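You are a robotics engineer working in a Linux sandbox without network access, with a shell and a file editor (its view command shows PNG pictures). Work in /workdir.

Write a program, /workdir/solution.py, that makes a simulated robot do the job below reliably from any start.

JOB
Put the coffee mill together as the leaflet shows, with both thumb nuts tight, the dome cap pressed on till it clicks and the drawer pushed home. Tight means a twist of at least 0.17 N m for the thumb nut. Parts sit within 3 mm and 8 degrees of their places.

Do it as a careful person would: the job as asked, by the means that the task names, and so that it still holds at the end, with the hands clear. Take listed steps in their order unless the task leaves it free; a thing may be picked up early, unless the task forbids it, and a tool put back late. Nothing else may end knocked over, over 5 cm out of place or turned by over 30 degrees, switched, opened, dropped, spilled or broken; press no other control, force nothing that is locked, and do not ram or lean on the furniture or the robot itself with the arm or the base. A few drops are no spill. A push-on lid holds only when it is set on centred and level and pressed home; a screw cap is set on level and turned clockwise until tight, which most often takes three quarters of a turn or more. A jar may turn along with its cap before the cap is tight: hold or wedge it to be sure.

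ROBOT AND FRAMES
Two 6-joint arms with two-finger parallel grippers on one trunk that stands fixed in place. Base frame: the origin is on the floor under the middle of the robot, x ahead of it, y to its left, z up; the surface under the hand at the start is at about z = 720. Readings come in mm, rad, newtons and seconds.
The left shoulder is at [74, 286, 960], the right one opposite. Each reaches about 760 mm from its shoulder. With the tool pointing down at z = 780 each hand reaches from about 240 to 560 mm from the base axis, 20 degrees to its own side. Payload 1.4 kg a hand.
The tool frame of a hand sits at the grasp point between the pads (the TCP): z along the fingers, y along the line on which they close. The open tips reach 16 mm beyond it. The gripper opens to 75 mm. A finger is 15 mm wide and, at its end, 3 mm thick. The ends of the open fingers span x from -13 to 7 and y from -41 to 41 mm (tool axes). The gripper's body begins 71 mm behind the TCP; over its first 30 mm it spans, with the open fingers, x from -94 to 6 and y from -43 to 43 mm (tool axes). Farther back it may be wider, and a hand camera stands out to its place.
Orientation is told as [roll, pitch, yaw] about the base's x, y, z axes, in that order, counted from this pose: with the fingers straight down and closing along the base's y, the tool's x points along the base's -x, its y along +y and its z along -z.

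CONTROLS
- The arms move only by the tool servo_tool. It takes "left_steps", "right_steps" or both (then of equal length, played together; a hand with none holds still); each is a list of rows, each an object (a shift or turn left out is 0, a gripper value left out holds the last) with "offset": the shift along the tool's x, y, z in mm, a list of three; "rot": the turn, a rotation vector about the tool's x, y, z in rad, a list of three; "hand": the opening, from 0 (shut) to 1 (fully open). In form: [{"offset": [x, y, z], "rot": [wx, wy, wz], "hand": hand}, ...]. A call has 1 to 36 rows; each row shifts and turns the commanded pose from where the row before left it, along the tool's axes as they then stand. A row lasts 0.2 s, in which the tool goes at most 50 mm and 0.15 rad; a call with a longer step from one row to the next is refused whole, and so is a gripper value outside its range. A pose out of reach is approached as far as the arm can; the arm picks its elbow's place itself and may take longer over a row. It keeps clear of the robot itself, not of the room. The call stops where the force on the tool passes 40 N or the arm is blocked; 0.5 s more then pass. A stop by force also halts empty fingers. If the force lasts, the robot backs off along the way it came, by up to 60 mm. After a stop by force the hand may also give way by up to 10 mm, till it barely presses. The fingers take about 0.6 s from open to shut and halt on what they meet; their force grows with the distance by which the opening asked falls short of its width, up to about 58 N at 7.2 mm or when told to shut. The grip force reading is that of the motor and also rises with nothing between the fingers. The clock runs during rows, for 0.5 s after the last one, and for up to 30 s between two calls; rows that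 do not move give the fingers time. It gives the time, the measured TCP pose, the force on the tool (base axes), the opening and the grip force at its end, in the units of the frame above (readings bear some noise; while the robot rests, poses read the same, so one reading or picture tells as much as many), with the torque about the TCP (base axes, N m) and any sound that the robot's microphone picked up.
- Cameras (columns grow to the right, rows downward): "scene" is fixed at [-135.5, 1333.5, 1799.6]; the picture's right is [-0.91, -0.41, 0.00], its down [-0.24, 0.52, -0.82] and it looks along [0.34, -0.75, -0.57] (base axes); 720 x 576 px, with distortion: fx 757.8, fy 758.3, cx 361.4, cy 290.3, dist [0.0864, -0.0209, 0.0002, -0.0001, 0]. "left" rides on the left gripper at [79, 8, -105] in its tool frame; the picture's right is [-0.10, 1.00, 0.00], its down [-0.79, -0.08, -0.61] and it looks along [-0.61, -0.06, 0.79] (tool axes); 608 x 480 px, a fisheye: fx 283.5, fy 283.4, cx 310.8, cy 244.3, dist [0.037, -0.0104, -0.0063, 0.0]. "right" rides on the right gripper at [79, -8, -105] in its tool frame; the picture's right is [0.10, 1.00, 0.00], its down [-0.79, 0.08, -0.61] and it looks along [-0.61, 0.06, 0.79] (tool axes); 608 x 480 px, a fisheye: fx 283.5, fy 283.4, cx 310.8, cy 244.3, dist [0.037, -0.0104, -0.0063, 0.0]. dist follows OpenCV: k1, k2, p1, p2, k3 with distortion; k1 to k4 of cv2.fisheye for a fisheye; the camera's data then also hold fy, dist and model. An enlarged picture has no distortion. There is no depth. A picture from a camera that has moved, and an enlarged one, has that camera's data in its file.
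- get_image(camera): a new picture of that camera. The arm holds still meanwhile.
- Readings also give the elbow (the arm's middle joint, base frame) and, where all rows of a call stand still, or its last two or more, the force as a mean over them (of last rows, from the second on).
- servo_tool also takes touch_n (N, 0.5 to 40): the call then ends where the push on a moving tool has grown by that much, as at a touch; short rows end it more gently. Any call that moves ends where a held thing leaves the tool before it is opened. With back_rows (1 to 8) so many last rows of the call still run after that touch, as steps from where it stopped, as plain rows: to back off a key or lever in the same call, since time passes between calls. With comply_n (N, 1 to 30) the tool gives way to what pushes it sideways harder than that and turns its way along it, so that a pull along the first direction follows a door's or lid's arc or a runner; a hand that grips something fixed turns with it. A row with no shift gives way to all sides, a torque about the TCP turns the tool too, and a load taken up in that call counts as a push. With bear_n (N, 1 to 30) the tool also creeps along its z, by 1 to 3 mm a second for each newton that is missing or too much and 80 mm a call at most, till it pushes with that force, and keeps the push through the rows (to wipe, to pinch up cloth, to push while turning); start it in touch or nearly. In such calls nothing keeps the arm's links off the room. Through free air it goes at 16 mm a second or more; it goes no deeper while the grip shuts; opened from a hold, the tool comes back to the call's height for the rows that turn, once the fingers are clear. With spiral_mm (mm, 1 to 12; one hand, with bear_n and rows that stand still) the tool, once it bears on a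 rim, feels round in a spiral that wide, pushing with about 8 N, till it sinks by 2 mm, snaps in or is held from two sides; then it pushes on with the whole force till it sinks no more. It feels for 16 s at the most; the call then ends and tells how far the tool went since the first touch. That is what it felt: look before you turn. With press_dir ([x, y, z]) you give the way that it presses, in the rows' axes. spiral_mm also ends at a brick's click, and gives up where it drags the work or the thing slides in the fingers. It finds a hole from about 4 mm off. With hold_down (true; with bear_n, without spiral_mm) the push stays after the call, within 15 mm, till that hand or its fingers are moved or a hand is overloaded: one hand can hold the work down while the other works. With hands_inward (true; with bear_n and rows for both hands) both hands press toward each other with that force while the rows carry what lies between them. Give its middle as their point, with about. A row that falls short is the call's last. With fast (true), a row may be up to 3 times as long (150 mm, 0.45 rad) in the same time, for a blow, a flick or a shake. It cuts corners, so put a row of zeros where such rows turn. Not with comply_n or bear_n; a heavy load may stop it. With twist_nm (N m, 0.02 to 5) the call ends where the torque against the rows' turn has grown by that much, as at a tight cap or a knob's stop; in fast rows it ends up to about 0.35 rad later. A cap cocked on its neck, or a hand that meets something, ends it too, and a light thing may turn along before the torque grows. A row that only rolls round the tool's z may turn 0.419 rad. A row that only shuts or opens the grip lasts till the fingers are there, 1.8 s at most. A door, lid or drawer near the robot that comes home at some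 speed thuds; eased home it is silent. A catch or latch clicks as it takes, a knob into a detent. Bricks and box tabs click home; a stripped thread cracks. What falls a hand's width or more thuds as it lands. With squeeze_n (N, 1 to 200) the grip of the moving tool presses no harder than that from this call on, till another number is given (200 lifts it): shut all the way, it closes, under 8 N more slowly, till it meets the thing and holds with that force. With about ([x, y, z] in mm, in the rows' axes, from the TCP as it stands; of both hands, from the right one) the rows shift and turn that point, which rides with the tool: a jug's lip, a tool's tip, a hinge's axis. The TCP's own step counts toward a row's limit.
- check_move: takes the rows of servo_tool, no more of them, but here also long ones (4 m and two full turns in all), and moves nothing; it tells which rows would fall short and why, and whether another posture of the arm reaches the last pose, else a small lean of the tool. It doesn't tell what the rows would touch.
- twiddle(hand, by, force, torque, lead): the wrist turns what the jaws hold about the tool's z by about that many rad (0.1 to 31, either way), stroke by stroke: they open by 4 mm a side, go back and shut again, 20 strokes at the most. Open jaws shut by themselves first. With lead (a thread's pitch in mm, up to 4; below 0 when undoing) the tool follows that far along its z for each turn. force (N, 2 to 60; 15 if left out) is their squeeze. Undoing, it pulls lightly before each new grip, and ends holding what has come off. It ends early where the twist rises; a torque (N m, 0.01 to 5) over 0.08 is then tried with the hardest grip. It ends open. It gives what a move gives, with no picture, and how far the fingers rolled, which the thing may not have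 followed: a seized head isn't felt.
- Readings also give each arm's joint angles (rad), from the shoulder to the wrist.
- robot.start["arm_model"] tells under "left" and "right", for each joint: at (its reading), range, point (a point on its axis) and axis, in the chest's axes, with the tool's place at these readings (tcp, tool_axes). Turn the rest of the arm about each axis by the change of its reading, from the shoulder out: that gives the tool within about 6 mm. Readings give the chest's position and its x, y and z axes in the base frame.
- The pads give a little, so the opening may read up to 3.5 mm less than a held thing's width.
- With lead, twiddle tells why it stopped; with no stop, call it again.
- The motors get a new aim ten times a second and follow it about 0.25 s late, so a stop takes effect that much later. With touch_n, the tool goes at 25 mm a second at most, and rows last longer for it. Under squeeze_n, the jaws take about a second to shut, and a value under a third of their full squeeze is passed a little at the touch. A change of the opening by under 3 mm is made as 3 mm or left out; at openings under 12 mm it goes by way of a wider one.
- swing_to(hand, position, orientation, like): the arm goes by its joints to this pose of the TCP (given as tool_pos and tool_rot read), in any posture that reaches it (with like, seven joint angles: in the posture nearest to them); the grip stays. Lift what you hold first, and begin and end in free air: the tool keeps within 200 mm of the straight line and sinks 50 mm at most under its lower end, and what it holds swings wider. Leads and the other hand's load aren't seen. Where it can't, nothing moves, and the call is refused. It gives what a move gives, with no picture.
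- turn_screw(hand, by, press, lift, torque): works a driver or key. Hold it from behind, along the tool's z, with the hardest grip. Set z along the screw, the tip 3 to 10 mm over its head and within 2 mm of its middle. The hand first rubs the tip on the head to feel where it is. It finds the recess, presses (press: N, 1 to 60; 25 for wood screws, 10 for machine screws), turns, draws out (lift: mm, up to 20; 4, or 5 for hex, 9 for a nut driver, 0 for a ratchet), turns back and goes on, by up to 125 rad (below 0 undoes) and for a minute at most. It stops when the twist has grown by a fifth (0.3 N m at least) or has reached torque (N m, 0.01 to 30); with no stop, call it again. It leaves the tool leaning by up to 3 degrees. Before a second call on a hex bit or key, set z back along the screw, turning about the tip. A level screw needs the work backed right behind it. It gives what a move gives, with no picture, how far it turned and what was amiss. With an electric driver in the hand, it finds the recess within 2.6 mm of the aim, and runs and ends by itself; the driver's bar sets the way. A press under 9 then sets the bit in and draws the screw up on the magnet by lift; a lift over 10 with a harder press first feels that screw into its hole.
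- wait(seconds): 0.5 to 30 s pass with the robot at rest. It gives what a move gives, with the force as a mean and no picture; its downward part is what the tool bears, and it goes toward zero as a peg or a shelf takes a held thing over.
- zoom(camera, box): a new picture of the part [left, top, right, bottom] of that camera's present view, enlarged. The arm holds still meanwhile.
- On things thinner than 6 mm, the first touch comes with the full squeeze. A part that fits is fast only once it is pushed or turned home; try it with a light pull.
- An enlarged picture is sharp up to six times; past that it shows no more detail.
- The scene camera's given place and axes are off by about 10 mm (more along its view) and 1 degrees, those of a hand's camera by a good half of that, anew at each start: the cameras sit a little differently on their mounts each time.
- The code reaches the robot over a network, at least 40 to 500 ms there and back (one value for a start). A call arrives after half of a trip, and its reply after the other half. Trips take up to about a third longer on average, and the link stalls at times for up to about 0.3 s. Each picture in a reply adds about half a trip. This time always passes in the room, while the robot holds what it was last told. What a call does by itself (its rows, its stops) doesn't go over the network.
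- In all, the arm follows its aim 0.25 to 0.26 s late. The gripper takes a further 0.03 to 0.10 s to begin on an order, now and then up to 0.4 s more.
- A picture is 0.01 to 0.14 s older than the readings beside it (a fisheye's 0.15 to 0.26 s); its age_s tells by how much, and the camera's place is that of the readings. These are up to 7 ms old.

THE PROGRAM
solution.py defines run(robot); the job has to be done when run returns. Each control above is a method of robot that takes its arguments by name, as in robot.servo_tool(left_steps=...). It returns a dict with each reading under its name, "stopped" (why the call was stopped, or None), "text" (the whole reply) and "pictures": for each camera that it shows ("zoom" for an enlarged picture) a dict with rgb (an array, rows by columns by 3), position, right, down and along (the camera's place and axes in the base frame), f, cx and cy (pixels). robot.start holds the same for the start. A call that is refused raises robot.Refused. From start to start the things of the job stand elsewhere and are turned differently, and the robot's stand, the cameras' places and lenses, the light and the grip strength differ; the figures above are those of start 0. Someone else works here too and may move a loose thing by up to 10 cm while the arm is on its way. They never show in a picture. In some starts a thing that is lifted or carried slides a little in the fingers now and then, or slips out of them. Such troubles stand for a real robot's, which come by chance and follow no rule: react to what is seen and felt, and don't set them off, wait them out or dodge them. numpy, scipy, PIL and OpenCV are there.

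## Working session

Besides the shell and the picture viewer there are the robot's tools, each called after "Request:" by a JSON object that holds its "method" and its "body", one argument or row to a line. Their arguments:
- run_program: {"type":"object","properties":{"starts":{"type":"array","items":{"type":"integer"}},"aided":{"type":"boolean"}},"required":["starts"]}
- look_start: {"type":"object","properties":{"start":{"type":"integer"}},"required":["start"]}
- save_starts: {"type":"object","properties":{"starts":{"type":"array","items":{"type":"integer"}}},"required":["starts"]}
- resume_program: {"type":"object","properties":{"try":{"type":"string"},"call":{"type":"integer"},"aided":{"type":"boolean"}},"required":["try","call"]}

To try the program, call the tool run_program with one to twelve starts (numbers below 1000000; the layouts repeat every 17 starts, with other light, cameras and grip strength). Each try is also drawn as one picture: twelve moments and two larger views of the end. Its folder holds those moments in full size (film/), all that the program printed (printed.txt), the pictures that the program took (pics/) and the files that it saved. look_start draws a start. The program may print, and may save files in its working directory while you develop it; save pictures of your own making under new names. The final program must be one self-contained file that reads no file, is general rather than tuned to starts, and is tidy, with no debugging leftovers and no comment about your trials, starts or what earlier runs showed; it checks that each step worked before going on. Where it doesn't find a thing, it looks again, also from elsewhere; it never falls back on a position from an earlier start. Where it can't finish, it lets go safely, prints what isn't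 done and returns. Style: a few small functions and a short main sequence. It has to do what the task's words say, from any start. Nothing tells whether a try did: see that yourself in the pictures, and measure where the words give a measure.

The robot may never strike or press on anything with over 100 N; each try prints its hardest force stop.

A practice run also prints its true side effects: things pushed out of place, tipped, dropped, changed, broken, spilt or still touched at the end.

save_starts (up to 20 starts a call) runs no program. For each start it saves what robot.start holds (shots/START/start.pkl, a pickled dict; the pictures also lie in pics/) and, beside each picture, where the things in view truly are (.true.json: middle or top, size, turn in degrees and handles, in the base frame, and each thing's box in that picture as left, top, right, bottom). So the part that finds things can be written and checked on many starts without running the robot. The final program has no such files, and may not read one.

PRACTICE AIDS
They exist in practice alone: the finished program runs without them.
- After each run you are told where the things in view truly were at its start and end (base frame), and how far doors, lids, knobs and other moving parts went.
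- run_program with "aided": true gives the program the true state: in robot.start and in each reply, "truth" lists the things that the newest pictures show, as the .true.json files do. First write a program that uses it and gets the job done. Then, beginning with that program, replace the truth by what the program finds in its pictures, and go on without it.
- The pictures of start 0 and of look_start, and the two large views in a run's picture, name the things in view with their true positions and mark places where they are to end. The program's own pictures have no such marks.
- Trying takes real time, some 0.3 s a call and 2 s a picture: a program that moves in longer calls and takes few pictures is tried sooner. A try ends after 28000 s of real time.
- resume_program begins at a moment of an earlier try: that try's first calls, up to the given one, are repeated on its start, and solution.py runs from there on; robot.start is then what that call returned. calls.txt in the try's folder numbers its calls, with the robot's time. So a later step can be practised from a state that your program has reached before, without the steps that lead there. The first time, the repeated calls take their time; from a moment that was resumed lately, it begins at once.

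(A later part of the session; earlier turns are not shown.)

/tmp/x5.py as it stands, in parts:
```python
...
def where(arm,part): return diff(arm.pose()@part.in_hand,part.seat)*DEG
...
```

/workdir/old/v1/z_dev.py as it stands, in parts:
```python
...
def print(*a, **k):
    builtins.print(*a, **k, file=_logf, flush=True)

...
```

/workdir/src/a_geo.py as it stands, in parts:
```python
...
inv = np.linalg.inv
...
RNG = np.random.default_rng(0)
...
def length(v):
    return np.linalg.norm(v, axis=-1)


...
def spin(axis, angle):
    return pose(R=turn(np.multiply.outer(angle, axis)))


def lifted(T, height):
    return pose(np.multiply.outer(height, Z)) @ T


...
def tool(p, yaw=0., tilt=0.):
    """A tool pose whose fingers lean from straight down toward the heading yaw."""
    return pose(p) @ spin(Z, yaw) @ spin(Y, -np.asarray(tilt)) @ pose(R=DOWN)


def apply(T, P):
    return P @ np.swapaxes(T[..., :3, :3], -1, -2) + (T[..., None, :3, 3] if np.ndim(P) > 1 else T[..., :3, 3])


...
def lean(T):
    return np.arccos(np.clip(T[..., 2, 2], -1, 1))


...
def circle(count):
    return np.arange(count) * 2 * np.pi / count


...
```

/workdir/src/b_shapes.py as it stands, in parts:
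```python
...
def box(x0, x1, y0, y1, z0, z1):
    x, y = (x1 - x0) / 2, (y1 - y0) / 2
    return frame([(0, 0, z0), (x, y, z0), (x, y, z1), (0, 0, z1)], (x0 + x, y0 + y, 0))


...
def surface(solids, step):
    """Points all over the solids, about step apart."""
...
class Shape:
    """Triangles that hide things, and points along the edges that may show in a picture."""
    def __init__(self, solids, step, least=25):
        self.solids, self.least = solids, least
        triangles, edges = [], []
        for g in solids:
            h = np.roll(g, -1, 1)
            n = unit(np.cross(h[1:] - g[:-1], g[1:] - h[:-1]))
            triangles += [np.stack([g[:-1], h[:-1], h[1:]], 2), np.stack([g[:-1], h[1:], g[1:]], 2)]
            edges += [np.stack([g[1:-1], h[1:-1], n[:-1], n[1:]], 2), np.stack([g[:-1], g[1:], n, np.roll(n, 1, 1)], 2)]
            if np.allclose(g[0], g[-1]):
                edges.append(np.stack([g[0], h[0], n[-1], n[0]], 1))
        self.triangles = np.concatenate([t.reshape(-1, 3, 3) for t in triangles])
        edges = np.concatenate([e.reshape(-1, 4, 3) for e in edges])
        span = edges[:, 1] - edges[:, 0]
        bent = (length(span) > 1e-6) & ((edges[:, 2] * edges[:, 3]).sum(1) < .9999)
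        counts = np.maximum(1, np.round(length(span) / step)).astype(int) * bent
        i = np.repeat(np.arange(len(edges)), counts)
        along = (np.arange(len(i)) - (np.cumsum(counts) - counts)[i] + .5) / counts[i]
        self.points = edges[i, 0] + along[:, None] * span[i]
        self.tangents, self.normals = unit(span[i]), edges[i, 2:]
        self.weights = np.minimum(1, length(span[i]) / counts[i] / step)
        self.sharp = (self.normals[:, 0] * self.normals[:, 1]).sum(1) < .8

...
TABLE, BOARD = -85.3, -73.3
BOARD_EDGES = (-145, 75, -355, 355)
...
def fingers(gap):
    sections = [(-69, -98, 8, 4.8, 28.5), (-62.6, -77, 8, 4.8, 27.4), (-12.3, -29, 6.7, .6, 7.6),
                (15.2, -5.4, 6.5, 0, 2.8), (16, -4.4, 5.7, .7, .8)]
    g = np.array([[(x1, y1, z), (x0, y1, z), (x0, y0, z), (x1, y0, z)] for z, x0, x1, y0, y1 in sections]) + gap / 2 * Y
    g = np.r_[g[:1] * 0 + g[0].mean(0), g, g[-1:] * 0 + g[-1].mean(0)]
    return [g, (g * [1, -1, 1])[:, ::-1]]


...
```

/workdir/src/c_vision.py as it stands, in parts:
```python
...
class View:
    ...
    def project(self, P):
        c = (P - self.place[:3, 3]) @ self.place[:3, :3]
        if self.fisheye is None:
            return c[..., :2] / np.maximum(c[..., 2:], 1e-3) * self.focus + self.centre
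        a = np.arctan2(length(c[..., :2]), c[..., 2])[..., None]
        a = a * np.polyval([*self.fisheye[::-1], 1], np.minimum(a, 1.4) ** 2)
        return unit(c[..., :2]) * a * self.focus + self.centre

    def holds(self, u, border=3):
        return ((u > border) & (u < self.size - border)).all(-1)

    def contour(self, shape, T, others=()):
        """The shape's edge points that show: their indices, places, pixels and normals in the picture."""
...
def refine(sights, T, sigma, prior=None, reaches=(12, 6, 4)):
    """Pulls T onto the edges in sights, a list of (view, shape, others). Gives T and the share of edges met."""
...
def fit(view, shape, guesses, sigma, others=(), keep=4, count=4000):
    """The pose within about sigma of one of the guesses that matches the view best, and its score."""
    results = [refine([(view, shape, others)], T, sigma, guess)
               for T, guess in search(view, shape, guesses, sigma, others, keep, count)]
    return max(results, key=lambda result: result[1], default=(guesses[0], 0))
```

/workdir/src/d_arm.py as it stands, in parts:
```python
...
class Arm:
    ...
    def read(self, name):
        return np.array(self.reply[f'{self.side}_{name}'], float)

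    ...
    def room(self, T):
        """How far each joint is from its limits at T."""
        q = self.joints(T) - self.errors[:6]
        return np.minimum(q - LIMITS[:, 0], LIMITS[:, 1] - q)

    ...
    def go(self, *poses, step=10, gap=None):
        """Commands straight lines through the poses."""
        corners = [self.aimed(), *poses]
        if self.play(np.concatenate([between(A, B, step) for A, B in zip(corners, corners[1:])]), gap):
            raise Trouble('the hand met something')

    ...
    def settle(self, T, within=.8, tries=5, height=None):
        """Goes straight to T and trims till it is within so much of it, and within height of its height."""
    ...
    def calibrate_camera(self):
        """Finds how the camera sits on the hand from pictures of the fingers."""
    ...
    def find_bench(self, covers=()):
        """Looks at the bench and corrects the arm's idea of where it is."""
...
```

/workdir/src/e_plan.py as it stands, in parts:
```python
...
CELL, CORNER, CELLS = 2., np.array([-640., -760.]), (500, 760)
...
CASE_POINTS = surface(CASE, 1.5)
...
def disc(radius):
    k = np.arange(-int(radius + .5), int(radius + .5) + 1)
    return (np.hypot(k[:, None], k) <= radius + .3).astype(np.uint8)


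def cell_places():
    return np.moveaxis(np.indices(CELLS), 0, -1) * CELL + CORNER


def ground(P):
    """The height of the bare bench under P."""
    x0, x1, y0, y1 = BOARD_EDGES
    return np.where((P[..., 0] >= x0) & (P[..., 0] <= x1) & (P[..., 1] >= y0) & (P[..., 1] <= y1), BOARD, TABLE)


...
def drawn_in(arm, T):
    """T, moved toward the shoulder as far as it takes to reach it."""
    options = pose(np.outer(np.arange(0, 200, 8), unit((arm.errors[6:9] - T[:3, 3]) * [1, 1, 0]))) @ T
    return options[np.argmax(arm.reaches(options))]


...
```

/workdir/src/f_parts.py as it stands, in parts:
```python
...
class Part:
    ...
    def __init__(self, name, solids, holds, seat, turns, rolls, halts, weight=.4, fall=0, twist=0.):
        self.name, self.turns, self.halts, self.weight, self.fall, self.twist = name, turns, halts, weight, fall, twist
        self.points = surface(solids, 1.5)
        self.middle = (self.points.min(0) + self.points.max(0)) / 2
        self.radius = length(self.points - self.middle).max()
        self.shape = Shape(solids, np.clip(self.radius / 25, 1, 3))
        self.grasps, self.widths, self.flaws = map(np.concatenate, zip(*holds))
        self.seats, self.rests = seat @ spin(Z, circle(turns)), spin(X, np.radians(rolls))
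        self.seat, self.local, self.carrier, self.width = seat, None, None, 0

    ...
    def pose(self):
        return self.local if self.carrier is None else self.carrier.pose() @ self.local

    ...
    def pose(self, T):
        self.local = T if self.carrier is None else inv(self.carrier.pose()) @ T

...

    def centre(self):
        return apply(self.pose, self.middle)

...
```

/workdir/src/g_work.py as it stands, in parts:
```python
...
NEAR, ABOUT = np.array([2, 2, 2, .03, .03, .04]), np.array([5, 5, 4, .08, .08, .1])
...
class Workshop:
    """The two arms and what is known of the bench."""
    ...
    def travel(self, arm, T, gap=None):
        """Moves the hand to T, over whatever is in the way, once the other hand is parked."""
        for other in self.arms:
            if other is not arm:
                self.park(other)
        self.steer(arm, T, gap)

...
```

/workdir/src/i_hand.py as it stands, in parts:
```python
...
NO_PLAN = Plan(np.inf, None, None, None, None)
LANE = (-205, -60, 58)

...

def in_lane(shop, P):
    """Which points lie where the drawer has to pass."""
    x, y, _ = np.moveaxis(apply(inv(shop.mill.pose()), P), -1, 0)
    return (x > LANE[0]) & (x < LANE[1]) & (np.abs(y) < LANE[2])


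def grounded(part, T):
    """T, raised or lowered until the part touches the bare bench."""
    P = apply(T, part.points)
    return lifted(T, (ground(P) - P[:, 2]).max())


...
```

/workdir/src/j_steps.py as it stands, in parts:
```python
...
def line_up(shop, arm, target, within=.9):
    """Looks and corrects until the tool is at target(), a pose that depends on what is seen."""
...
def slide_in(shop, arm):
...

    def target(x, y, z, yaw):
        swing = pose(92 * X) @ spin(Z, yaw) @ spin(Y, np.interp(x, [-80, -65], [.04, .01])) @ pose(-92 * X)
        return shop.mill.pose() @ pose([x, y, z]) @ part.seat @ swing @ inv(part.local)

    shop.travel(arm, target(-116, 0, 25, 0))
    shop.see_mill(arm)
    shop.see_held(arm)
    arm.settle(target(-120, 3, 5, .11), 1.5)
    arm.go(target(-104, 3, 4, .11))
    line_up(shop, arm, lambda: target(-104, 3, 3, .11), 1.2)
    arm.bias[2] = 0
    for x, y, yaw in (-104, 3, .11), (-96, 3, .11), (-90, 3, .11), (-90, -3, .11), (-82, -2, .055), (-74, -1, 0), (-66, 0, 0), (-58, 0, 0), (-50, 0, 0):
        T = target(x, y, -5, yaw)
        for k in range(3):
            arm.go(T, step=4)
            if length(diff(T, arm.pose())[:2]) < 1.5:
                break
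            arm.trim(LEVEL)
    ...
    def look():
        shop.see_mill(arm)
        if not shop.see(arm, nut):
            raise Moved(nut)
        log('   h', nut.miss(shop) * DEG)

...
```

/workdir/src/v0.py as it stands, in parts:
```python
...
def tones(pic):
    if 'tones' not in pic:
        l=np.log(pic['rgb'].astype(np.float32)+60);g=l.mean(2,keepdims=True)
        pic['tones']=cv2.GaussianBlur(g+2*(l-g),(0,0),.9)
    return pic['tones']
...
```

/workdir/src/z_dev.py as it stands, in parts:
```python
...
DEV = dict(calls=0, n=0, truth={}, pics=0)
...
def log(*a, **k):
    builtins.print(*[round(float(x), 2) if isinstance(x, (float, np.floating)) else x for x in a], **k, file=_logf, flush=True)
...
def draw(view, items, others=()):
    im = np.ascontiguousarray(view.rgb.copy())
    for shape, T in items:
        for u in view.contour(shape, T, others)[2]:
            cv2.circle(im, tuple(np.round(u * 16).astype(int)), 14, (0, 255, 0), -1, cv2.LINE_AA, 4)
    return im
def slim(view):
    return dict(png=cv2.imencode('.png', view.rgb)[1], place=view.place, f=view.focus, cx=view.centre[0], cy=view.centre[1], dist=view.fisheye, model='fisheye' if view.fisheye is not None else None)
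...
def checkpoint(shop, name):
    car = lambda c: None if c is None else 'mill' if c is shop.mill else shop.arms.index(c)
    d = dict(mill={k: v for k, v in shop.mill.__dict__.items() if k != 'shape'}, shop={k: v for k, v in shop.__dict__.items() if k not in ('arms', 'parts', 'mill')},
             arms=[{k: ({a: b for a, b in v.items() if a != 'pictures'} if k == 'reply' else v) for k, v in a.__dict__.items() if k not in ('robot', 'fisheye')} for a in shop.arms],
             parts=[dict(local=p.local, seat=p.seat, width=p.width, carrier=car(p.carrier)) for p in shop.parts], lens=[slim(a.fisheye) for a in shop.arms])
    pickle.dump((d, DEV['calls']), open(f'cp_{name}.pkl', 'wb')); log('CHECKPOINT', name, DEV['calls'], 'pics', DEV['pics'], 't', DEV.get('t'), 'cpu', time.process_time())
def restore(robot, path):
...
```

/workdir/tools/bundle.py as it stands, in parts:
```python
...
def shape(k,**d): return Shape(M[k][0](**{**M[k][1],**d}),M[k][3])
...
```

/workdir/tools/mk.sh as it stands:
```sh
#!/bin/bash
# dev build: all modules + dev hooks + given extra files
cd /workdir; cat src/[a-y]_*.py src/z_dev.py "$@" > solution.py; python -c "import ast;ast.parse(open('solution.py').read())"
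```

View /workdir/v/a.png

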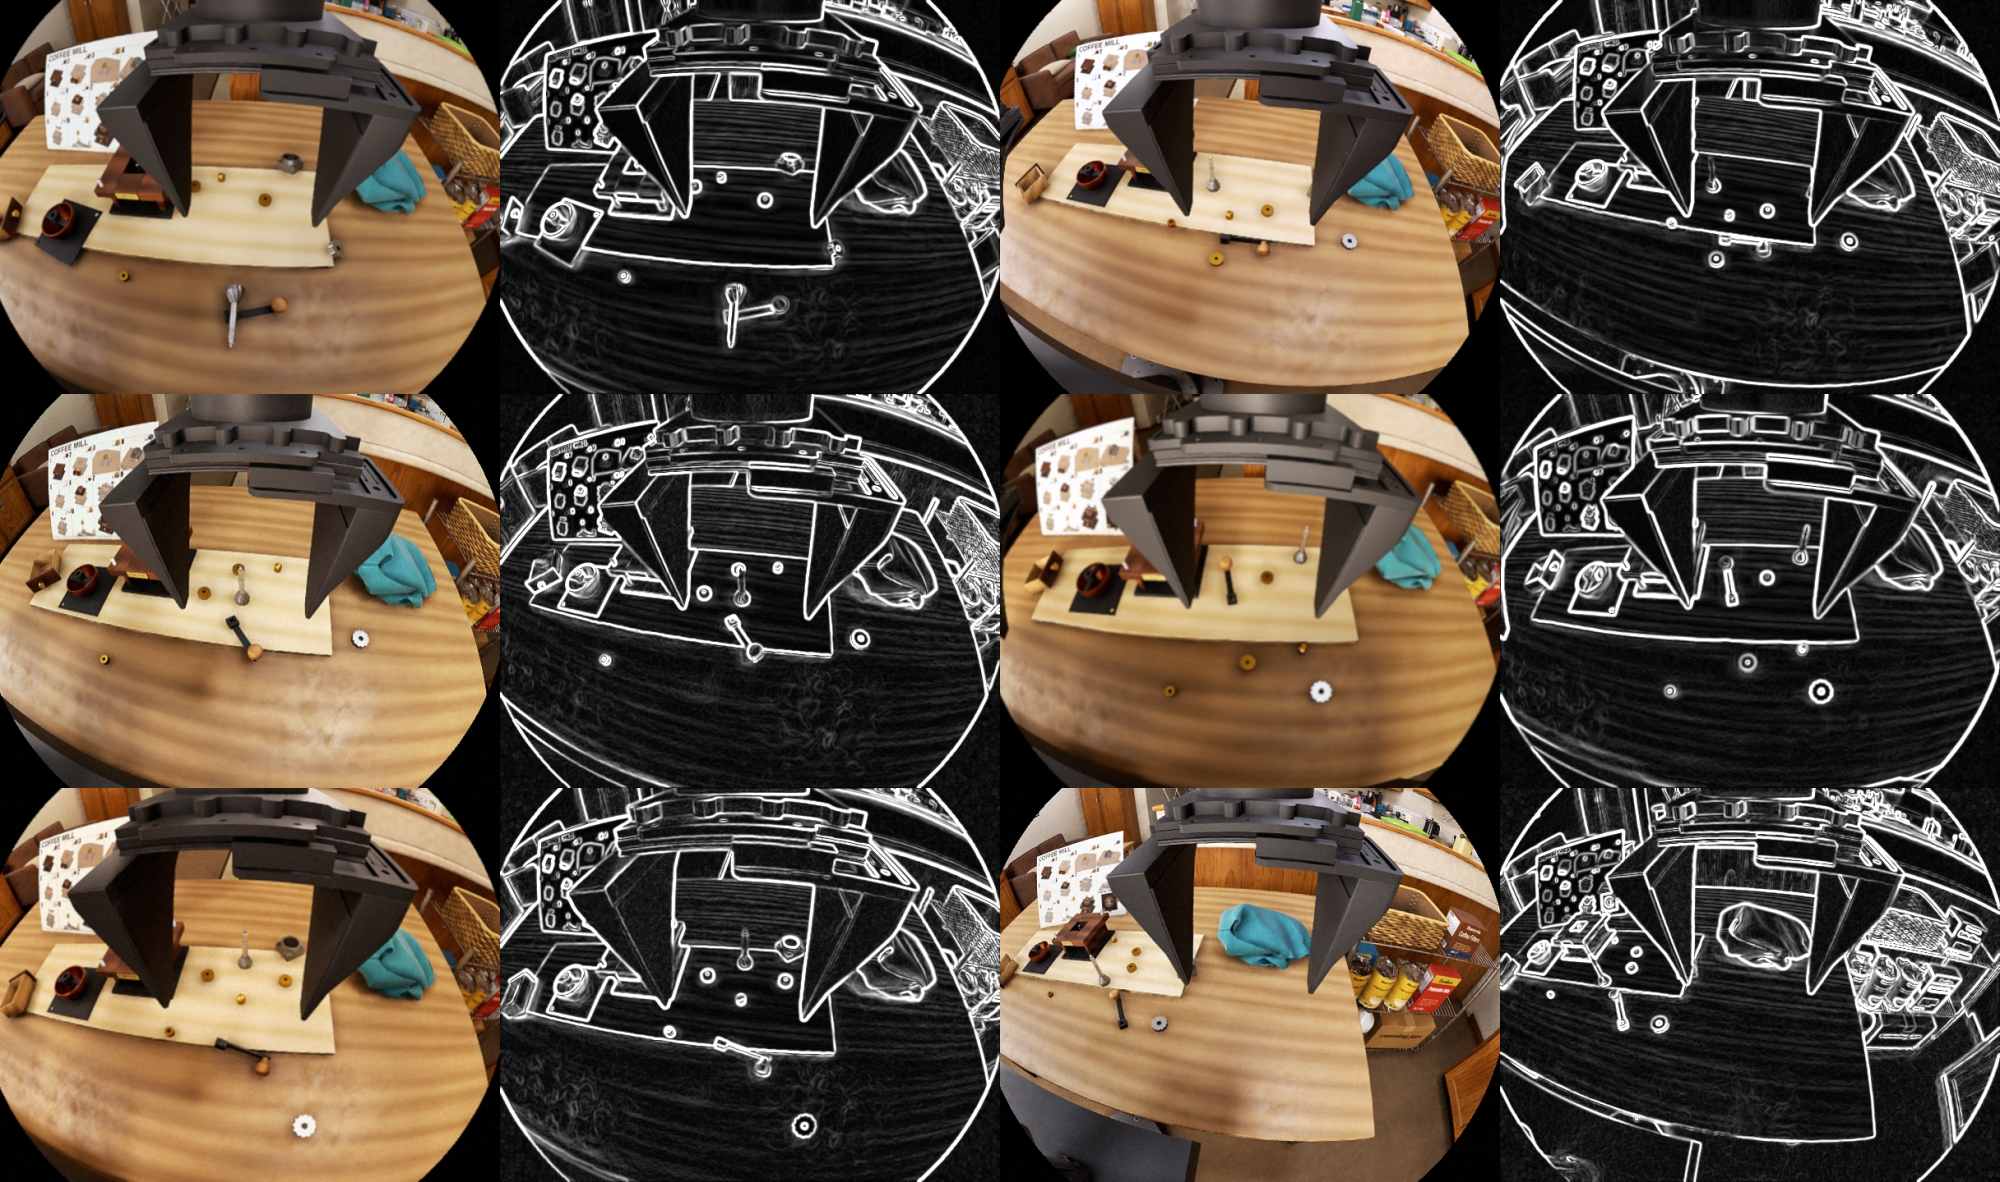

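```bash
cd /workdir; mkdir -p old/v3; cp src/*.py /tmp/m.py old/v3/
cat > src/h_find.py <<'E'


# ---------------------------------------------------------------- finding the parts

SHARP, FOUND = .24, .66
AREA = (-350, 135, -520, 540)
LOOKOUTS = np.array([(-190, -230), (-20, -170), (-70, 230), (-170, 10), (-30, -320), (-80, 400)])
BOARD_SHAPE = Shape([box(*BOARD_EDGES, TABLE, BOARD)], 2)
HAND_SKIN = surface([*fingers(0), box(-101, 11, -75, 75, -110, -64)], 2.5)


def silhouette(view, points, grow):
    mask, u = np.zeros(view.size[::-1], np.uint8), view.project(points)
    mask[tuple(u[view.holds(u, 0)].astype(int).T[::-1])] = 1
    return cv2.dilate(mask, disc(grow)) > 0


def from_above(view, mask):
    """A mask of the picture, laid on the cells of the bench."""
    places = cell_places()
    u = view.project(np.dstack([places, ground(places) + 5])).astype(np.float32)
    return cv2.remap(mask.astype(np.uint8), u, None, cv2.INTER_NEAREST)


def strangers(shop, arm, view):
    """The pixels with sharp edges that nothing known explains. Heaps in colours that no part has become obstacles."""
    hand = silhouette(view, apply(arm.pose(), HAND_SKIN), 12)
    board, _ = refine([(view, BOARD_SHAPE, shop.covers(arm))], np.eye(4), NEAR / 2 + [2, 2, 0, 0, 0, 0])
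    known = [apply(board, BOARD_SHAPE.points), apply(shop.mill.pose(), CASE_POINTS), *(apply(p.pose, p.points) for p in shop.known())]
    foreign = (view.tones[..., 1:].max(2) - view.tones[..., 0] > .6) & ~hand
    foreign = cv2.morphologyEx(foreign.astype(np.uint8), cv2.MORPH_OPEN, disc(4))
    heap = np.minimum(60, CELL * cv2.distanceTransform(from_above(view, foreign) * within(cell_places(), (-350, 135, -700, 700)), cv2.DIST_L2, 3))
    shop.heights = np.maximum(shop.heights, ground(cell_places()) + heap)
    slope = length(np.dstack([cv2.Sobel(view.tones, cv2.CV_32F, k, 1 - k) / 4 for k in (0, 1)]))
    return (slope > SHARP) & ~silhouette(view, np.concatenate(known), 5) & ~hand & (cv2.dilate(foreign, disc(9)) == 0)


def blobs(view, mask):
    """The centre and the radius of each patch of the mask that lies on the bench."""
    places = cell_places()
    count, labels = cv2.connectedComponents(cv2.morphologyEx(from_above(view, mask) * within(places, AREA), cv2.MORPH_CLOSE, disc(5)))
    patches = [places[labels == k] for k in range(1, count)]
    return [cv2.minEnclosingCircle(patch.astype(np.float32)) for patch in patches if len(patch) > 8]


def resting_poses(part, spot, eye):
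    """The poses in which the part may lie, flat or leaning on the board's edge, if its middle is seen in line with spot."""
    sides = np.abs(spot[[0, 0, 1, 1]] - BOARD_EDGES)
    slopes = [0, .3, .6] if sides.min() < part.radius + 10 else [0]
    axis = [-Y, Y, X, -X][sides.argmin()]
    poses = []
    for slope in slopes[:1 + int(np.ceil(min(2, 30 / part.radius)))]:
        for rest in part.rests:
            turns = part.turns if abs(rest[2, 2]) > .9 else 1
            for yaw in circle(int(np.clip(part.radius / 2, 12, 24)) * 24)[::24][:1] if turns >= 24 else np.arange(0, 2 * np.pi / turns, min(.52, 20 / part.radius, 2 / turns)):
                T = pose(spot) @ spin(axis, min(slope, 14 / part.radius)) @ spin(Z, yaw) @ rest @ pose(-part.middle)
                height = apply(grounded(part, T), part.middle)[2] - spot[2]
                poses.append(grounded(part, pose((eye - spot) * height / (eye - spot)[2]) @ T))
    return poses


def identify(shop, arm, centre, radius):
    """Looks closely at a patch and gives the loose part that explains it best, with its pose."""
    spot = np.r_[centre, ground(np.array(centre)) + 5]
    view = arm.look(spot, radius + 25)
    sigma, results = (*[3 + .25 * radius] * 2, 2.5, .1, .1, .13), [(0, None, None)]
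    loose = sorted((p for p in shop.parts if p.carrier is None and p.radius < 1.8 * radius + 8), key=lambda p: p.local is None)
    for part in {p.name: p for p in loose}.values():
        covers, guesses = shop.covers(arm, part), resting_poses(part, spot, view.place[:3, 3])
        T, score = fit(view, part.shape, guesses, sigma, covers, 6, 1000 * len(guesses) + 3000)
        extent = part.shape.weights[view.contour(part.shape, T, covers)[0]].sum() * part.shape.step
        log(f'     {part.name} {len(guesses)} {score:.2f} {extent:.0f}', end='')  # DEV
        if score > FOUND:
            results.append(((score - .55) * np.sqrt(extent), part, T))
    best = max(results, key=lambda result: result[0])
    note_found(shop, arm, view, spot, radius, best)  # DEV
    return best[1:]


def scan(shop, centre, swivel):
    """Looks down on the bench round centre and identifies the things that are new there."""
    arm = min(shop.arms, key=lambda a: length(centre - a.errors[6:8]))
    yaw = np.arctan2(*(centre - arm.errors[6:8])[::-1]) + swivel
    shop.travel(arm, drawn_in(arm, tool([*centre, 130], yaw, .1) @ pose(50 * X)), 0)
    view, tried = arm.look(), []
    note_scan(shop, arm, view)  # DEV
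    while len(shop.known()) < len(shop.parts):
        new = [(c, r) for c, r in blobs(view, strangers(shop, arm, view))
               if length(c - centre) < 240 and all(length(np.r_[c, r] - old) > 6 for old in tried)]
        if not new:
            return
        place, radius = min(new, key=lambda blob: length(blob[0] - centre))
        tried.append(np.r_[place, radius])
        part, T = identify(shop, arm, place, radius)
        if part is not None:
            part.pose = T


def find(shop, wanted):
    """Looks over the bench, from new places each time round, till the wanted parts are found."""
    hints = [part.last_seen[:2] for part in wanted if part.last_seen is not None]
    for spread in (0, 1, 1):
        for centre in [*hints, *LOOKOUTS]:
            if all(part.local is not None for part in wanted):
                return
            scan(shop, centre + spread * RNG.uniform(-50, 50, 2), spread * RNG.uniform(-.7, .7))
E
python - <<'E'
import re
def sub(f,a,b,n=1):
    s=open(f).read(); assert a in s,(f,a); open(f,'w').write(s.replace(a,b,n))
sub('src/h_find.py',"for yaw in circle(int(np.clip(part.radius / 2, 12, 24)) * 24)[::24][:1] if turns >= 24 else np.arange(0, 2 * np.pi / turns, min(.52, 20 / part.radius, 2 / turns)):","for yaw in np.arange(0, 2 * np.pi / turns, min(.53, 21 / part.radius, 3.2 / turns + (turns >= 24))):")
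sub('src/b_shapes.py',"self.solids, self.least = solids, least","self.solids, self.step, self.least = solids, step, least")
sub('src/e_plan.py','''def ground(P):
    """The height of the bare bench under P."""
    x0, x1, y0, y1 = BOARD_EDGES
    return np.where((P[..., 0] >= x0) & (P[..., 0] <= x1) & (P[..., 1] >= y0) & (P[..., 1] <= y1), BOARD, TABLE)
''','''def within(P, edges):
    return (P[..., 0] >= edges[0]) & (P[..., 0] <= edges[1]) & (P[..., 1] >= edges[2]) & (P[..., 1] <= edges[3])


def ground(P):
    """The height of the bare bench under P."""
    return np.where(within(P, BOARD_EDGES), BOARD, TABLE)


def grounded(part, T):
    """T, raised or lowered until the part touches the bare bench."""
    P = apply(T, part.points)
    return lifted(T, (ground(P) - P[:, 2]).max())
''')
sub('src/i_hand.py','''def in_lane(shop, P):
    """Which points lie where the drawer has to pass."""
    x, y, _ = np.moveaxis(apply(inv(shop.mill.pose()), P), -1, 0)
    return (x > LANE[0]) & (x < LANE[1]) & (np.abs(y) < LANE[2])


def grounded(part, T):
    """T, raised or lowered until the part touches the bare bench."""
    P = apply(T, part.points)
    return lifted(T, (ground(P) - P[:, 2]).max())
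''','''def in_lane(shop, P):
    """Which points lie where the drawer has to pass."""
    return within(apply(inv(shop.mill.pose()), P), LANE)
''')
sub('src/i_hand.py',"LANE = (-205, -60, 58)","LANE = (-205, -60, -58, 58)")
sub('src/f_parts.py',"self.seat, self.local, self.carrier, self.width = seat, None, None, 0","self.seat, self.local, self.carrier, self.last_seen, self.width = seat, None, None, None, 0")
sub('src/f_parts.py','''    def centre(self):''','''    def forget(self):
        self.last_seen, self.local, self.carrier = self.centre(), None, None

    def centre(self):''')
sub('src/j_steps.py','''    arm.settle(target(-120, 3, 5, .11), 1.5)
    arm.go(target(-104, 3, 4, .11))
    line_up(shop, arm, lambda: target(-104, 3, 3, .11), 1.2)''','''    arm.settle(target(-120, 3, 7, .11), 1.5)
    arm.go(target(-104, 3, 7, .11))
    line_up(shop, arm, lambda: target(-104, 3, 5, .11), 1.2)''')
E
cat >> src/z_dev.py <<'E'
def note_scan(shop, arm, view):
    DEV['n'] += 1; n = DEV['n']; m = strangers(shop, arm, view); im = view.rgb.copy(); im[m] = (255, 0, 255)
    for c, r in blobs(view, m):
        u = view.project(np.c_[np.array(c) + r * np.c_[np.cos(circle(24)), np.sin(circle(24))], np.full(24, -75)]); cv2.polylines(im, [u.astype(np.int32)], True, (0, 255, 0))
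    cv2.imwrite(f'd{n:03d}_scan.jpg', im[..., ::-1]); log(f' d{n} scan', arm.side, arm.pose()[:3, 3], 't', DEV.get('t'), 'cpu', time.process_time())
    pickle.dump(dict(view=slim(view), hand=arm.pose()), open(f's{n:03d}_scan.pkl', 'wb'))
def note_found(shop, arm, view, spot, radius, best):
    DEV['n'] += 1; n = DEV['n']; ev, part, T = best; err = ''
    cv2.imwrite(f'd{n:03d}_spot.jpg', draw(view, [(part.shape, T)] if part else [], shop.covers(arm, part))[..., ::-1])
    pickle.dump(dict(view=slim(view), hand=arm.pose(), spot=spot, radius=radius, known=[(k, p.pose) for k, p in enumerate(shop.parts) if p.local is not None and p is not part], found=part and part.name, T=T), open(f's{n:03d}_spot.pkl', 'wb'))
    tr = DEV['truth']
    if part and 'coffee mill case' in tr:
        case = np.array([*tr['coffee mill case'][0]['centre'][:2], 805.]); c = apply(T, part.middle)
        t = min(((np.array(t['centre']) - case, t['tilt'], nm) for nm, l in tr.items() for t in l[-8:] if nm.split()[-1] == part.name), key=lambda e: length(e[0] - c), default=None)
        if t: err = f'ERR {length(t[0] - c):.0f} lean {lean(T) * 57.3:.0f} true {t[1]:.0f}'
    log(f'\n d{n} spot', spot[:2], f'r {radius:.0f} ->', part and part.name, err, 'cpu', time.process_time())
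E
cat > /tmp/m.py <<'E'
def calibrate(shop):
    for arm in shop.arms:
        s=arm.sign
        for k,(p,yaw,tilt) in enumerate((([-200,200,190],-.3,.2),([-150,130,120],-1.0,0.),([-170,20,100],.3,.1),([-60,200,130],-1.2,.3),([-30,20,70],-.5,.7))):
            T=drawn_in(arm,tool(np.array(p)*[1,s,1],yaw*s,tilt));shop.travel(arm,T)
            if k==0: log('cam',arm.calibrate_camera(),arm.lens[:3,3])
            log(arm.find_bench(),end=' ')
        log(arm.errors[:6]*57,arm.errors[6:9],arm.errors[9:]*57)
def main(robot):
    shop=Workshop(robot);calibrate(shop);checkpoint(shop,'cal');find(shop,shop.parts);checkpoint(shop,'found')
    pickle.dump(DEV['truth'],open('truth.pkl','wb'))
    print([p.name for p in shop.parts if p.local is None],DEV['t'])
E
cat > /tmp/a.py <<'E'
exec(open('/workdir/tools/lib.py').read())
shop=restore(None,'runs/026_start7/cp_cal.pkl')
for p in shop.parts:
    t=time.time();a=len(resting_poses(p,np.array([0.,0,-70]),np.array([-100,0,230.])));b=len(resting_poses(p,np.array([-140.,0,-70]),np.array([-100,0,230.])));print(p.name,round(p.radius),a,b,len(p.points),round(time.time()-t,2))
for c in LOOKOUTS:
    arm = min(shop.arms, key=lambda a: length(c - a.errors[6:8]));yaw = np.arctan2(*(c - arm.errors[6:8])[::-1]);T=drawn_in(arm, tool([*c, 130], yaw, .1) @ pose(50 * X));print(c,arm.side,T[:3,3],arm.room(T))
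E
OMP_NUM_THREADS=1 python /tmp/a.py
```

```text
drawer 76 184 184 26341 0.27
bush 9 13 39 688 0.01
burr 34 18 36 5244 0.01
spindle 47 19 38 2576 0.01
hopper 96 30 30 37184 0.06
nut 14 14 42 1472 0.01
nut 14 14 42 1472 0.01
collar 17 14 42 1800 0.01
crank 50 48 96 3660 0.03
cap 12 14 42 873 0.01
[-190 -230] right [-238.9  -239.16  125.01] [1.81 1.48 0.78 0.53 1.4  2.  ]
[ -20 -170] right [ -68.26 -182.07  125.01] [1.75 1.4  0.61 0.31 1.4  2.  ]
[-70 230] left [-118.71  240.1   125.01] [1.79 1.6  0.92 0.39 1.4  2.04]
[-170   10] right [-205.58  -24.77  125.01] [1.22 1.59 0.9  0.42 1.4  2.  ]
[ -30 -320] right [ -79.57 -315.74  125.01] [1.92 1.5  0.76 0.37 1.4  2.  ]
[-80 400] left [-128.63  389.52  125.01] [1.8  1.64 0.97 0.41 1.4  2.04]
```

```bash
cd /workdir; tools/mk.sh /tmp/m.py
```

```text
(no output)
```

Request:
{"method": "run_program", "body": {
  "starts": [0,2,3,4,8,10,11,15],
  "aided": true
}}

```text
start 0: the program ran to its end; ended at 99 s after 50 calls; force stops 0; side effects: none; picture: runs/027_start0/film.png
truly, at the start (base frame, mm): brass bush middle [350.0, -19.0, 725.0], turned 41.0 degrees; ring burr middle [621.0, -308.0, 743.0], turned -40.0 degrees; burr spindle middle [305.0, -208.0, 737.0], turned -100.0 degrees; bean hopper middle [421.0, 147.0, 758.0], turned -101.0 degrees; notched collar middle [422.0, -378.0, 732.0], turned -152.0 degrees; mill crank middle [316.0, -240.0, 735.0], turned -77.0 degrees; grounds drawer middle [402.0, 364.0, 751.0], turned 22.0 degrees; thumb nut middle [543.0, -114.0, 739.0], turned -180.0 degrees; thumb nut middle [517.0, -252.0, 739.0], turned 61.0 degrees; dome cap middle [572.0, -164.0, 740.0], turned -60.0 degrees; coffee mill case middle [535.0, -15.0, 777.0], turned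 -90.0 degrees; mill board middle [500.0, -15.0, 726.0], turned -90.0 degrees
truly, at the end (base frame, mm): brass bush middle [350.0, -19.0, 725.0], turned 41.0 degrees; ring burr middle [621.0, -308.0, 743.0], turned -40.0 degrees; burr spindle middle [305.0, -208.0, 737.0], turned -100.0 degrees; bean hopper middle [421.0, 147.0, 758.0], turned -101.0 degrees; notched collar middle [422.0, -378.0, 732.0], turned -152.0 degrees; mill crank middle [316.0, -240.0, 735.0], turned -77.0 degrees; grounds drawer middle [402.0, 364.0, 751.0], turned 22.0 degrees; thumb nut middle [543.0, -114.0, 739.0], turned -180.0 degrees; thumb nut middle [517.0, -252.0, 739.0], turned 61.0 degrees; dome cap middle [572.0, -164.0, 740.0], turned -60.0 degrees; coffee mill case middle [535.0, -15.0, 777.0], turned -90.0 degrees; mill board middle [500.0, -15.0, 726.0], turned -90.0 degrees; coffee mill leaflet middle [768.0, 207.0, 853.0], turned -96.0 degrees; teal gym shorts middle [609.0, -524.0, 754.0], its own corners (two of the hem, then the upper outer ends) [[563.0, -514.0, 721.0], [572.0, -643.0, 721.0], [676.0, -643.0, 725.0], [702.0, -494.0, 722.0]], the middle of its top edge [629.0, -600.0, 721.0], 18% lying open
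[] 86.4

start 2: the program ran to its end; ended at 96 s after 51 calls; force stops 0; side effects: none; picture: runs/027_start2/film.png
truly, at the start (base frame, mm): brass bush middle [434.0, -24.0, 737.0], turned -85.0 degrees; ring burr middle [475.0, -334.0, 742.0], turned -175.0 degrees; burr spindle middle [531.0, -160.0, 777.0], turned -127.0 degrees; bean hopper middle [465.0, 198.0, 758.0], turned -90.0 degrees; notched collar middle [388.0, -323.0, 733.0], turned 50.0 degrees; mill crank middle [439.0, -195.0, 747.0], turned 64.0 degrees; grounds drawer middle [513.0, 393.0, 754.0], turned 160.0 degrees; thumb nut middle [379.0, -173.0, 729.0], turned 170.0 degrees; thumb nut middle [545.0, -99.0, 739.0], turned 42.0 degrees; dome cap middle [547.0, -214.0, 740.0], turned -117.0 degrees; coffee mill case middle [535.0, 35.0, 777.0], turned -90.0 degrees; mill board middle [500.0, 35.0, 726.0], turned -90.0 degrees; teal gym shorts middle [609.0, -474.0, 754.0], its own corners (two of the hem, then the upper outer ends) [[563.0, -464.0, 721.0], [572.0, -593.0, 721.0], [676.0, -593.0, 725.0], [702.0, -444.0, 722.0]], the middle of its top edge [629.0, -550.0, 721.0], 18% lying open
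truly, at the end (base frame, mm): brass bush middle [434.0, -24.0, 737.0], turned -85.0 degrees; ring burr middle [475.0, -334.0, 742.0], turned -175.0 degrees; burr spindle middle [531.0, -160.0, 777.0], turned -127.0 degrees; bean hopper middle [465.0, 198.0, 758.0], turned -90.0 degrees; notched collar middle [388.0, -323.0, 733.0], turned 50.0 degrees; mill crank middle [439.0, -195.0, 747.0], turned 64.0 degrees; grounds drawer middle [513.0, 393.0, 754.0], turned 160.0 degrees; thumb nut middle [379.0, -173.0, 729.0], turned 170.0 degrees; thumb nut middle [545.0, -99.0, 739.0], turned 42.0 degrees; dome cap middle [547.0, -214.0, 740.0], turned -117.0 degrees; coffee mill case middle [535.0, 35.0, 777.0], turned -90.0 degrees; mill board middle [500.0, 35.0, 726.0], turned -90.0 degrees; coffee mill leaflet middle [765.0, 204.0, 853.0], turned -100.0 degrees; teal gym shorts middle [609.0, -474.0, 754.0], its own corners (two of the hem, then the upper outer ends) [[563.0, -464.0, 721.0], [572.0, -593.0, 721.0], [676.0, -593.0, 725.0], [702.0, -444.0, 722.0]], the middle of its top edge [629.0, -550.0, 721.0], 18% lying open
[] 85.1

start 3: the program ran to its end; ended at 202 s after 95 calls; force stops 0; side effects: none; picture: runs/027_start3/film.png
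truly, at the start (base frame, mm): brass bush middle [441.0, -89.0, 737.0], turned -54.0 degrees; ring burr middle [570.0, -383.0, 742.0], turned -18.0 degrees; burr spindle middle [550.0, -149.0, 777.0], turned -99.0 degrees; bean hopper middle [515.0, 148.0, 758.0], turned -90.0 degrees; notched collar middle [460.0, -446.0, 724.0], turned -7.0 degrees; mill crank middle [422.0, -237.0, 732.0], turned -87.0 degrees; grounds drawer middle [467.0, 376.0, 749.0], turned 155.0 degrees; thumb nut middle [500.0, -271.0, 739.0], turned 4.0 degrees; thumb nut middle [386.0, -191.0, 727.0], turned -59.0 degrees; dome cap middle [479.0, -198.0, 740.0], turned 102.0 degrees; mill board middle [550.0, -15.0, 726.0], turned -90.0 degrees; coffee mill case middle [585.0, -15.0, 777.0], turned -90.0 degrees
truly, at the end (base frame, mm): brass bush middle [441.0, -89.0, 737.0], turned -54.0 degrees; ring burr middle [570.0, -383.0, 742.0], turned -18.0 degrees; burr spindle middle [550.0, -149.0, 777.0], turned -99.0 degrees; bean hopper middle [515.0, 148.0, 758.0], turned -90.0 degrees; notched collar middle [460.0, -446.0, 724.0], turned -7.0 degrees; mill crank middle [422.0, -237.0, 732.0], turned -87.0 degrees; grounds drawer middle [467.0, 376.0, 749.0], turned 155.0 degrees; thumb nut middle [500.0, -271.0, 739.0], turned 4.0 degrees; thumb nut middle [386.0, -191.0, 727.0], turned -59.0 degrees; dome cap middle [479.0, -198.0, 740.0], turned 102.0 degrees; coffee mill case middle [585.0, -15.0, 777.0], turned -90.0 degrees; mill board middle [550.0, -15.0, 726.0], turned -90.0 degrees; teal gym shorts middle [659.0, -524.0, 754.0], its own corners (two of the hem, then the upper outer ends) [[613.0, -514.0, 721.0], [622.0, -643.0, 721.0], [726.0, -643.0, 725.0], [752.0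, -494.0, 722.0]], the middle of its top edge [679.0, -600.0, 721.0], 18% lying open
[] 196.3

start 4: the program ran to its end; ended at 106 s after 49 calls; force stops 0; side effects: none; picture: runs/027_start4/film.png
truly, at the start (base frame, mm): brass bush middle [396.0, -42.0, 737.0], turned -170.0 degrees; ring burr middle [598.0, -329.0, 746.0], turned 125.0 degrees; burr spindle middle [407.0, -252.0, 777.0], turned -62.0 degrees; bean hopper middle [465.0, 148.0, 758.0], turned -90.0 degrees; notched collar middle [414.0, -446.0, 724.0], turned -27.0 degrees; mill crank middle [371.0, -186.0, 744.0], turned 26.0 degrees; grounds drawer middle [367.0, 333.0, 750.0], turned -75.0 degrees; thumb nut middle [340.0, -271.0, 727.0], turned 33.0 degrees; thumb nut middle [536.0, -147.0, 739.0], turned -152.0 degrees; dome cap middle [472.0, -267.0, 740.0], turned -90.0 degrees; coffee mill case middle [535.0, -15.0, 777.0], turned -90.0 degrees; mill board middle [500.0, -15.0, 726.0], turned -90.0 degrees
truly, at the end (base frame, mm): brass bush middle [396.0, -42.0, 737.0], turned -170.0 degrees; ring burr middle [598.0, -329.0, 746.0], turned 125.0 degrees; burr spindle middle [407.0, -252.0, 777.0], turned -62.0 degrees; bean hopper middle [465.0, 148.0, 758.0], turned -90.0 degrees; notched collar middle [414.0, -446.0, 724.0], turned -27.0 degrees; mill crank middle [371.0, -186.0, 744.0], turned 26.0 degrees; grounds drawer middle [367.0, 333.0, 750.0], turned -75.0 degrees; thumb nut middle [340.0, -271.0, 727.0], turned 33.0 degrees; thumb nut middle [536.0, -147.0, 739.0], turned -152.0 degrees; dome cap middle [472.0, -267.0, 740.0], turned -90.0 degrees; coffee mill case middle [535.0, -15.0, 777.0], turned -90.0 degrees; mill board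 middle [500.0, -15.0, 726.0], turned -90.0 degrees; coffee mill leaflet middle [758.0, 210.0, 853.0], turned -81.0 degrees; teal gym shorts middle [609.0, -524.0, 754.0], its own corners (two of the hem, then the upper outer ends) [[563.0, -514.0, 721.0], [572.0, -643.0, 721.0], [676.0, -643.0, 725.0], [702.0, -494.0, 722.0]], the middle of its top edge [629.0, -600.0, 721.0], 18% lying open
[] 100.5

start 8: the program ran to its end; ended at 145 s after 68 calls; force stops 0; side effects: none; picture: runs/027_start8/film.png
truly, at the start (base frame, mm): brass bush middle [424.0, -104.0, 728.0], turned 86.0 degrees; ring burr middle [643.0, -355.0, 746.0], turned 12.0 degrees; burr spindle middle [615.0, -203.0, 777.0], turned -79.0 degrees; bean hopper middle [515.0, 98.0, 758.0], turned -90.0 degrees; notched collar middle [366.0, -411.0, 724.0], turned -132.0 degrees; mill crank middle [378.0, -285.0, 735.0], turned -105.0 degrees; grounds drawer middle [421.0, 264.0, 752.0], turned 118.0 degrees; thumb nut middle [465.0, -239.0, 739.0], turned -17.0 degrees; thumb nut middle [560.0, -200.0, 739.0], turned -135.0 degrees; dome cap middle [477.0, -312.0, 740.0], turned -82.0 degrees; coffee mill case middle [585.0, -65.0, 777.0], turned -90.0 degrees; mill board middle [550.0, -65.0, 726.0], turned -90.0 degrees
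truly, at the end (base frame, mm): brass bush middle [424.0, -104.0, 728.0], turned 86.0 degrees; ring burr middle [643.0, -355.0, 746.0], turned 12.0 degrees; burr spindle middle [615.0, -203.0, 777.0], turned -79.0 degrees; bean hopper middle [515.0, 98.0, 758.0], turned -90.0 degrees; notched collar middle [366.0, -411.0, 724.0], turned -132.0 degrees; mill crank middle [378.0, -285.0, 735.0], turned -105.0 degrees; grounds drawer middle [421.0, 264.0, 752.0], turned 118.0 degrees; thumb nut middle [465.0, -239.0, 739.0], turned -17.0 degrees; thumb nut middle [560.0, -200.0, 739.0], turned -135.0 degrees; dome cap middle [477.0, -312.0, 740.0], turned -82.0 degrees; teal gym shorts middle [659.0, -574.0, 754.0], its own corners (two of the hem, then the upper outer ends) [[613.0, -564.0, 721.0], [622.0, -693.0, 721.0], [726.0, -693.0, 725.0], [752.0, -544.0, 722.0]], the middle of its top edge [679.0, -650.0, 721.0], 18% lying open; coffee mill case middle [585.0, -65.0, 777.0], turned -90.0 degrees; mill board middle [550.0, -65.0, 726.0], turned -90.0 degrees
[] 138.6

start 10: the program ran to its end; ended at 287 s after 146 calls; force stops 0; side effects: none; picture: runs/027_start10/film.png
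truly, at the start (base frame, mm): brass bush middle [296.0, -109.0, 725.0], turned -68.0 degrees; ring burr middle [527.0, -392.0, 746.0], turned 36.0 degrees; burr spindle middle [572.0, -328.0, 777.0], turned 71.0 degrees; bean hopper middle [485.0, 98.0, 758.0], turned 1.0 degrees; notched collar middle [306.0, -344.0, 724.0], turned -100.0 degrees; mill crank middle [503.0, -187.0, 747.0], turned 13.0 degrees; grounds drawer middle [514.0, 303.0, 752.0], turned 8.0 degrees; thumb nut middle [352.0, -228.0, 727.0], turned 65.0 degrees; thumb nut middle [514.0, -258.0, 739.0], turned -114.0 degrees; dome cap middle [378.0, -318.0, 728.0], turned -68.0 degrees; coffee mill case middle [535.0, -65.0, 777.0], turned -90.0 degrees; mill board middle [500.0, -65.0, 726.0], turned -90.0 degrees
truly, at the end (base frame, mm): brass bush middle [296.0, -109.0, 725.0], turned -68.0 degrees; ring burr middle [527.0, -392.0, 746.0], turned 36.0 degrees; burr spindle middle [572.0, -328.0, 777.0], turned 71.0 degrees; bean hopper middle [485.0, 98.0, 758.0], turned 1.0 degrees; notched collar middle [306.0, -344.0, 724.0], turned -100.0 degrees; mill crank middle [503.0, -187.0, 747.0], turned 13.0 degrees; grounds drawer middle [514.0, 303.0, 752.0], turned 8.0 degrees; thumb nut middle [352.0, -228.0, 727.0], turned 65.0 degrees; thumb nut middle [514.0, -258.0, 739.0], turned -114.0 degrees; dome cap middle [378.0, -318.0, 728.0], turned -68.0 degrees; coffee mill leaflet middle [776.0, 272.0, 853.0], turned -96.0 degrees; coffee mill case middle [535.0, -65.0, 777.0], turned -90.0 degrees; teal gym shorts middle [609.0, -574.0, 754.0], its own corners (two of the hem, then the upper outer ends) [[563.0, -564.0, 721.0], [572.0, -693.0, 721.0], [676.0, -693.0, 725.0], [702.0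, -544.0, 722.0]], the middle of its top edge [629.0, -650.0, 721.0], 18% lying open; mill board middle [500.0, -65.0, 726.0], turned -90.0 degrees
['spindle'] 286.4

start 11: the program ran to its end; ended at 123 s after 61 calls; force stops 0; side effects: none; picture: runs/027_start11/film.png
truly, at the start (base frame, mm): brass bush middle [440.0, -83.0, 737.0], turned -167.0 degrees; ring burr middle [528.0, -386.0, 746.0], turned -124.0 degrees; burr spindle middle [371.0, -218.0, 765.0], turned -175.0 degrees; bean hopper middle [465.0, 98.0, 758.0], turned -90.0 degrees; notched collar middle [430.0, -428.0, 732.0], turned -105.0 degrees; mill crank middle [553.0, -273.0, 747.0], turned 112.0 degrees; grounds drawer middle [408.0, 296.0, 753.0], turned -146.0 degrees; thumb nut middle [401.0, -285.0, 739.0], turned -133.0 degrees; thumb nut middle [328.0, -252.0, 727.0], turned -174.0 degrees; dome cap middle [501.0, -159.0, 740.0], turned -88.0 degrees; coffee mill case middle [535.0, -65.0, 777.0], turned -90.0 degrees; mill board middle [500.0, -65.0, 726.0], turned -90.0 degrees
truly, at the end (base frame, mm): brass bush middle [440.0, -83.0, 737.0], turned -167.0 degrees; ring burr middle [528.0, -386.0, 746.0], turned -124.0 degrees; burr spindle middle [371.0, -218.0, 765.0], turned -175.0 degrees; bean hopper middle [465.0, 98.0, 758.0], turned -90.0 degrees; notched collar middle [430.0, -428.0, 732.0], turned -105.0 degrees; mill crank middle [553.0, -273.0, 747.0], turned 112.0 degrees; grounds drawer middle [408.0, 296.0, 753.0], turned -146.0 degrees; thumb nut middle [401.0, -285.0, 739.0], turned -133.0 degrees; thumb nut middle [328.0, -252.0, 727.0], turned -174.0 degrees; dome cap middle [501.0, -159.0, 740.0], turned -88.0 degrees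; coffee mill case middle [535.0, -65.0, 777.0], turned -90.0 degrees; mill board middle [500.0, -65.0, 726.0], turned -90.0 degrees
[] 120.5

start 15: the program ran to its end; ended at 115 s after 53 calls; force stops 0; side effects: none; picture: runs/027_start15/film.png
truly, at the start (base frame, mm): brass bush middle [389.0, 48.0, 725.0], turned -119.0 degrees; ring burr middle [609.0, -315.0, 746.0], turned 50.0 degrees; burr spindle middle [607.0, -187.0, 777.0], turned -123.0 degrees; bean hopper middle [430.0, 180.0, 757.0], turned 3.0 degrees; notched collar middle [361.0, -244.0, 724.0], turned 172.0 degrees; mill crank middle [465.0, -153.0, 747.0], turned 173.0 degrees; grounds drawer middle [515.0, 369.0, 754.0], turned 88.0 degrees; thumb nut middle [555.0, -211.0, 739.0], turned -67.0 degrees; thumb nut middle [379.0, -150.0, 727.0], turned -147.0 degrees; dome cap middle [412.0, -196.0, 728.0], turned -54.0 degrees
truly, at the end (base frame, mm): brass bush middle [389.0, 48.0, 725.0], turned -119.0 degrees; ring burr middle [609.0, -315.0, 746.0], turned 50.0 degrees; burr spindle middle [607.0, -187.0, 777.0], turned -123.0 degrees; bean hopper middle [430.0, 180.0, 757.0], turned 3.0 degrees; notched collar middle [361.0, -244.0, 724.0], turned 172.0 degrees; mill crank middle [465.0, -153.0, 747.0], turned 173.0 degrees; grounds drawer middle [515.0, 369.0, 754.0], turned 88.0 degrees; thumb nut middle [555.0, -211.0, 739.0], turned -67.0 degrees; thumb nut middle [379.0, -150.0, 727.0], turned -147.0 degrees; dome cap middle [412.0, -196.0, 728.0], turned -54.0 degrees; coffee mill case middle [585.0, 35.0, 777.0], turned -90.0 degrees; mill board middle [550.0, 35.0, 726.0], turned -90.0 degrees; coffee mill leaflet middle [851.0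, 338.0, 853.0], turned -95.0 degrees; teal gym shorts middle [659.0, -474.0, 754.0], its own corners (two of the hem, then the upper outer ends) [[613.0, -464.0, 721.0], [622.0, -593.0, 721.0], [726.0, -593.0, 725.0], [752.0, -444.0, 722.0]], the middle of its top edge [679.0, -550.0, 721.0], 18% lying open
[] 108.0
```

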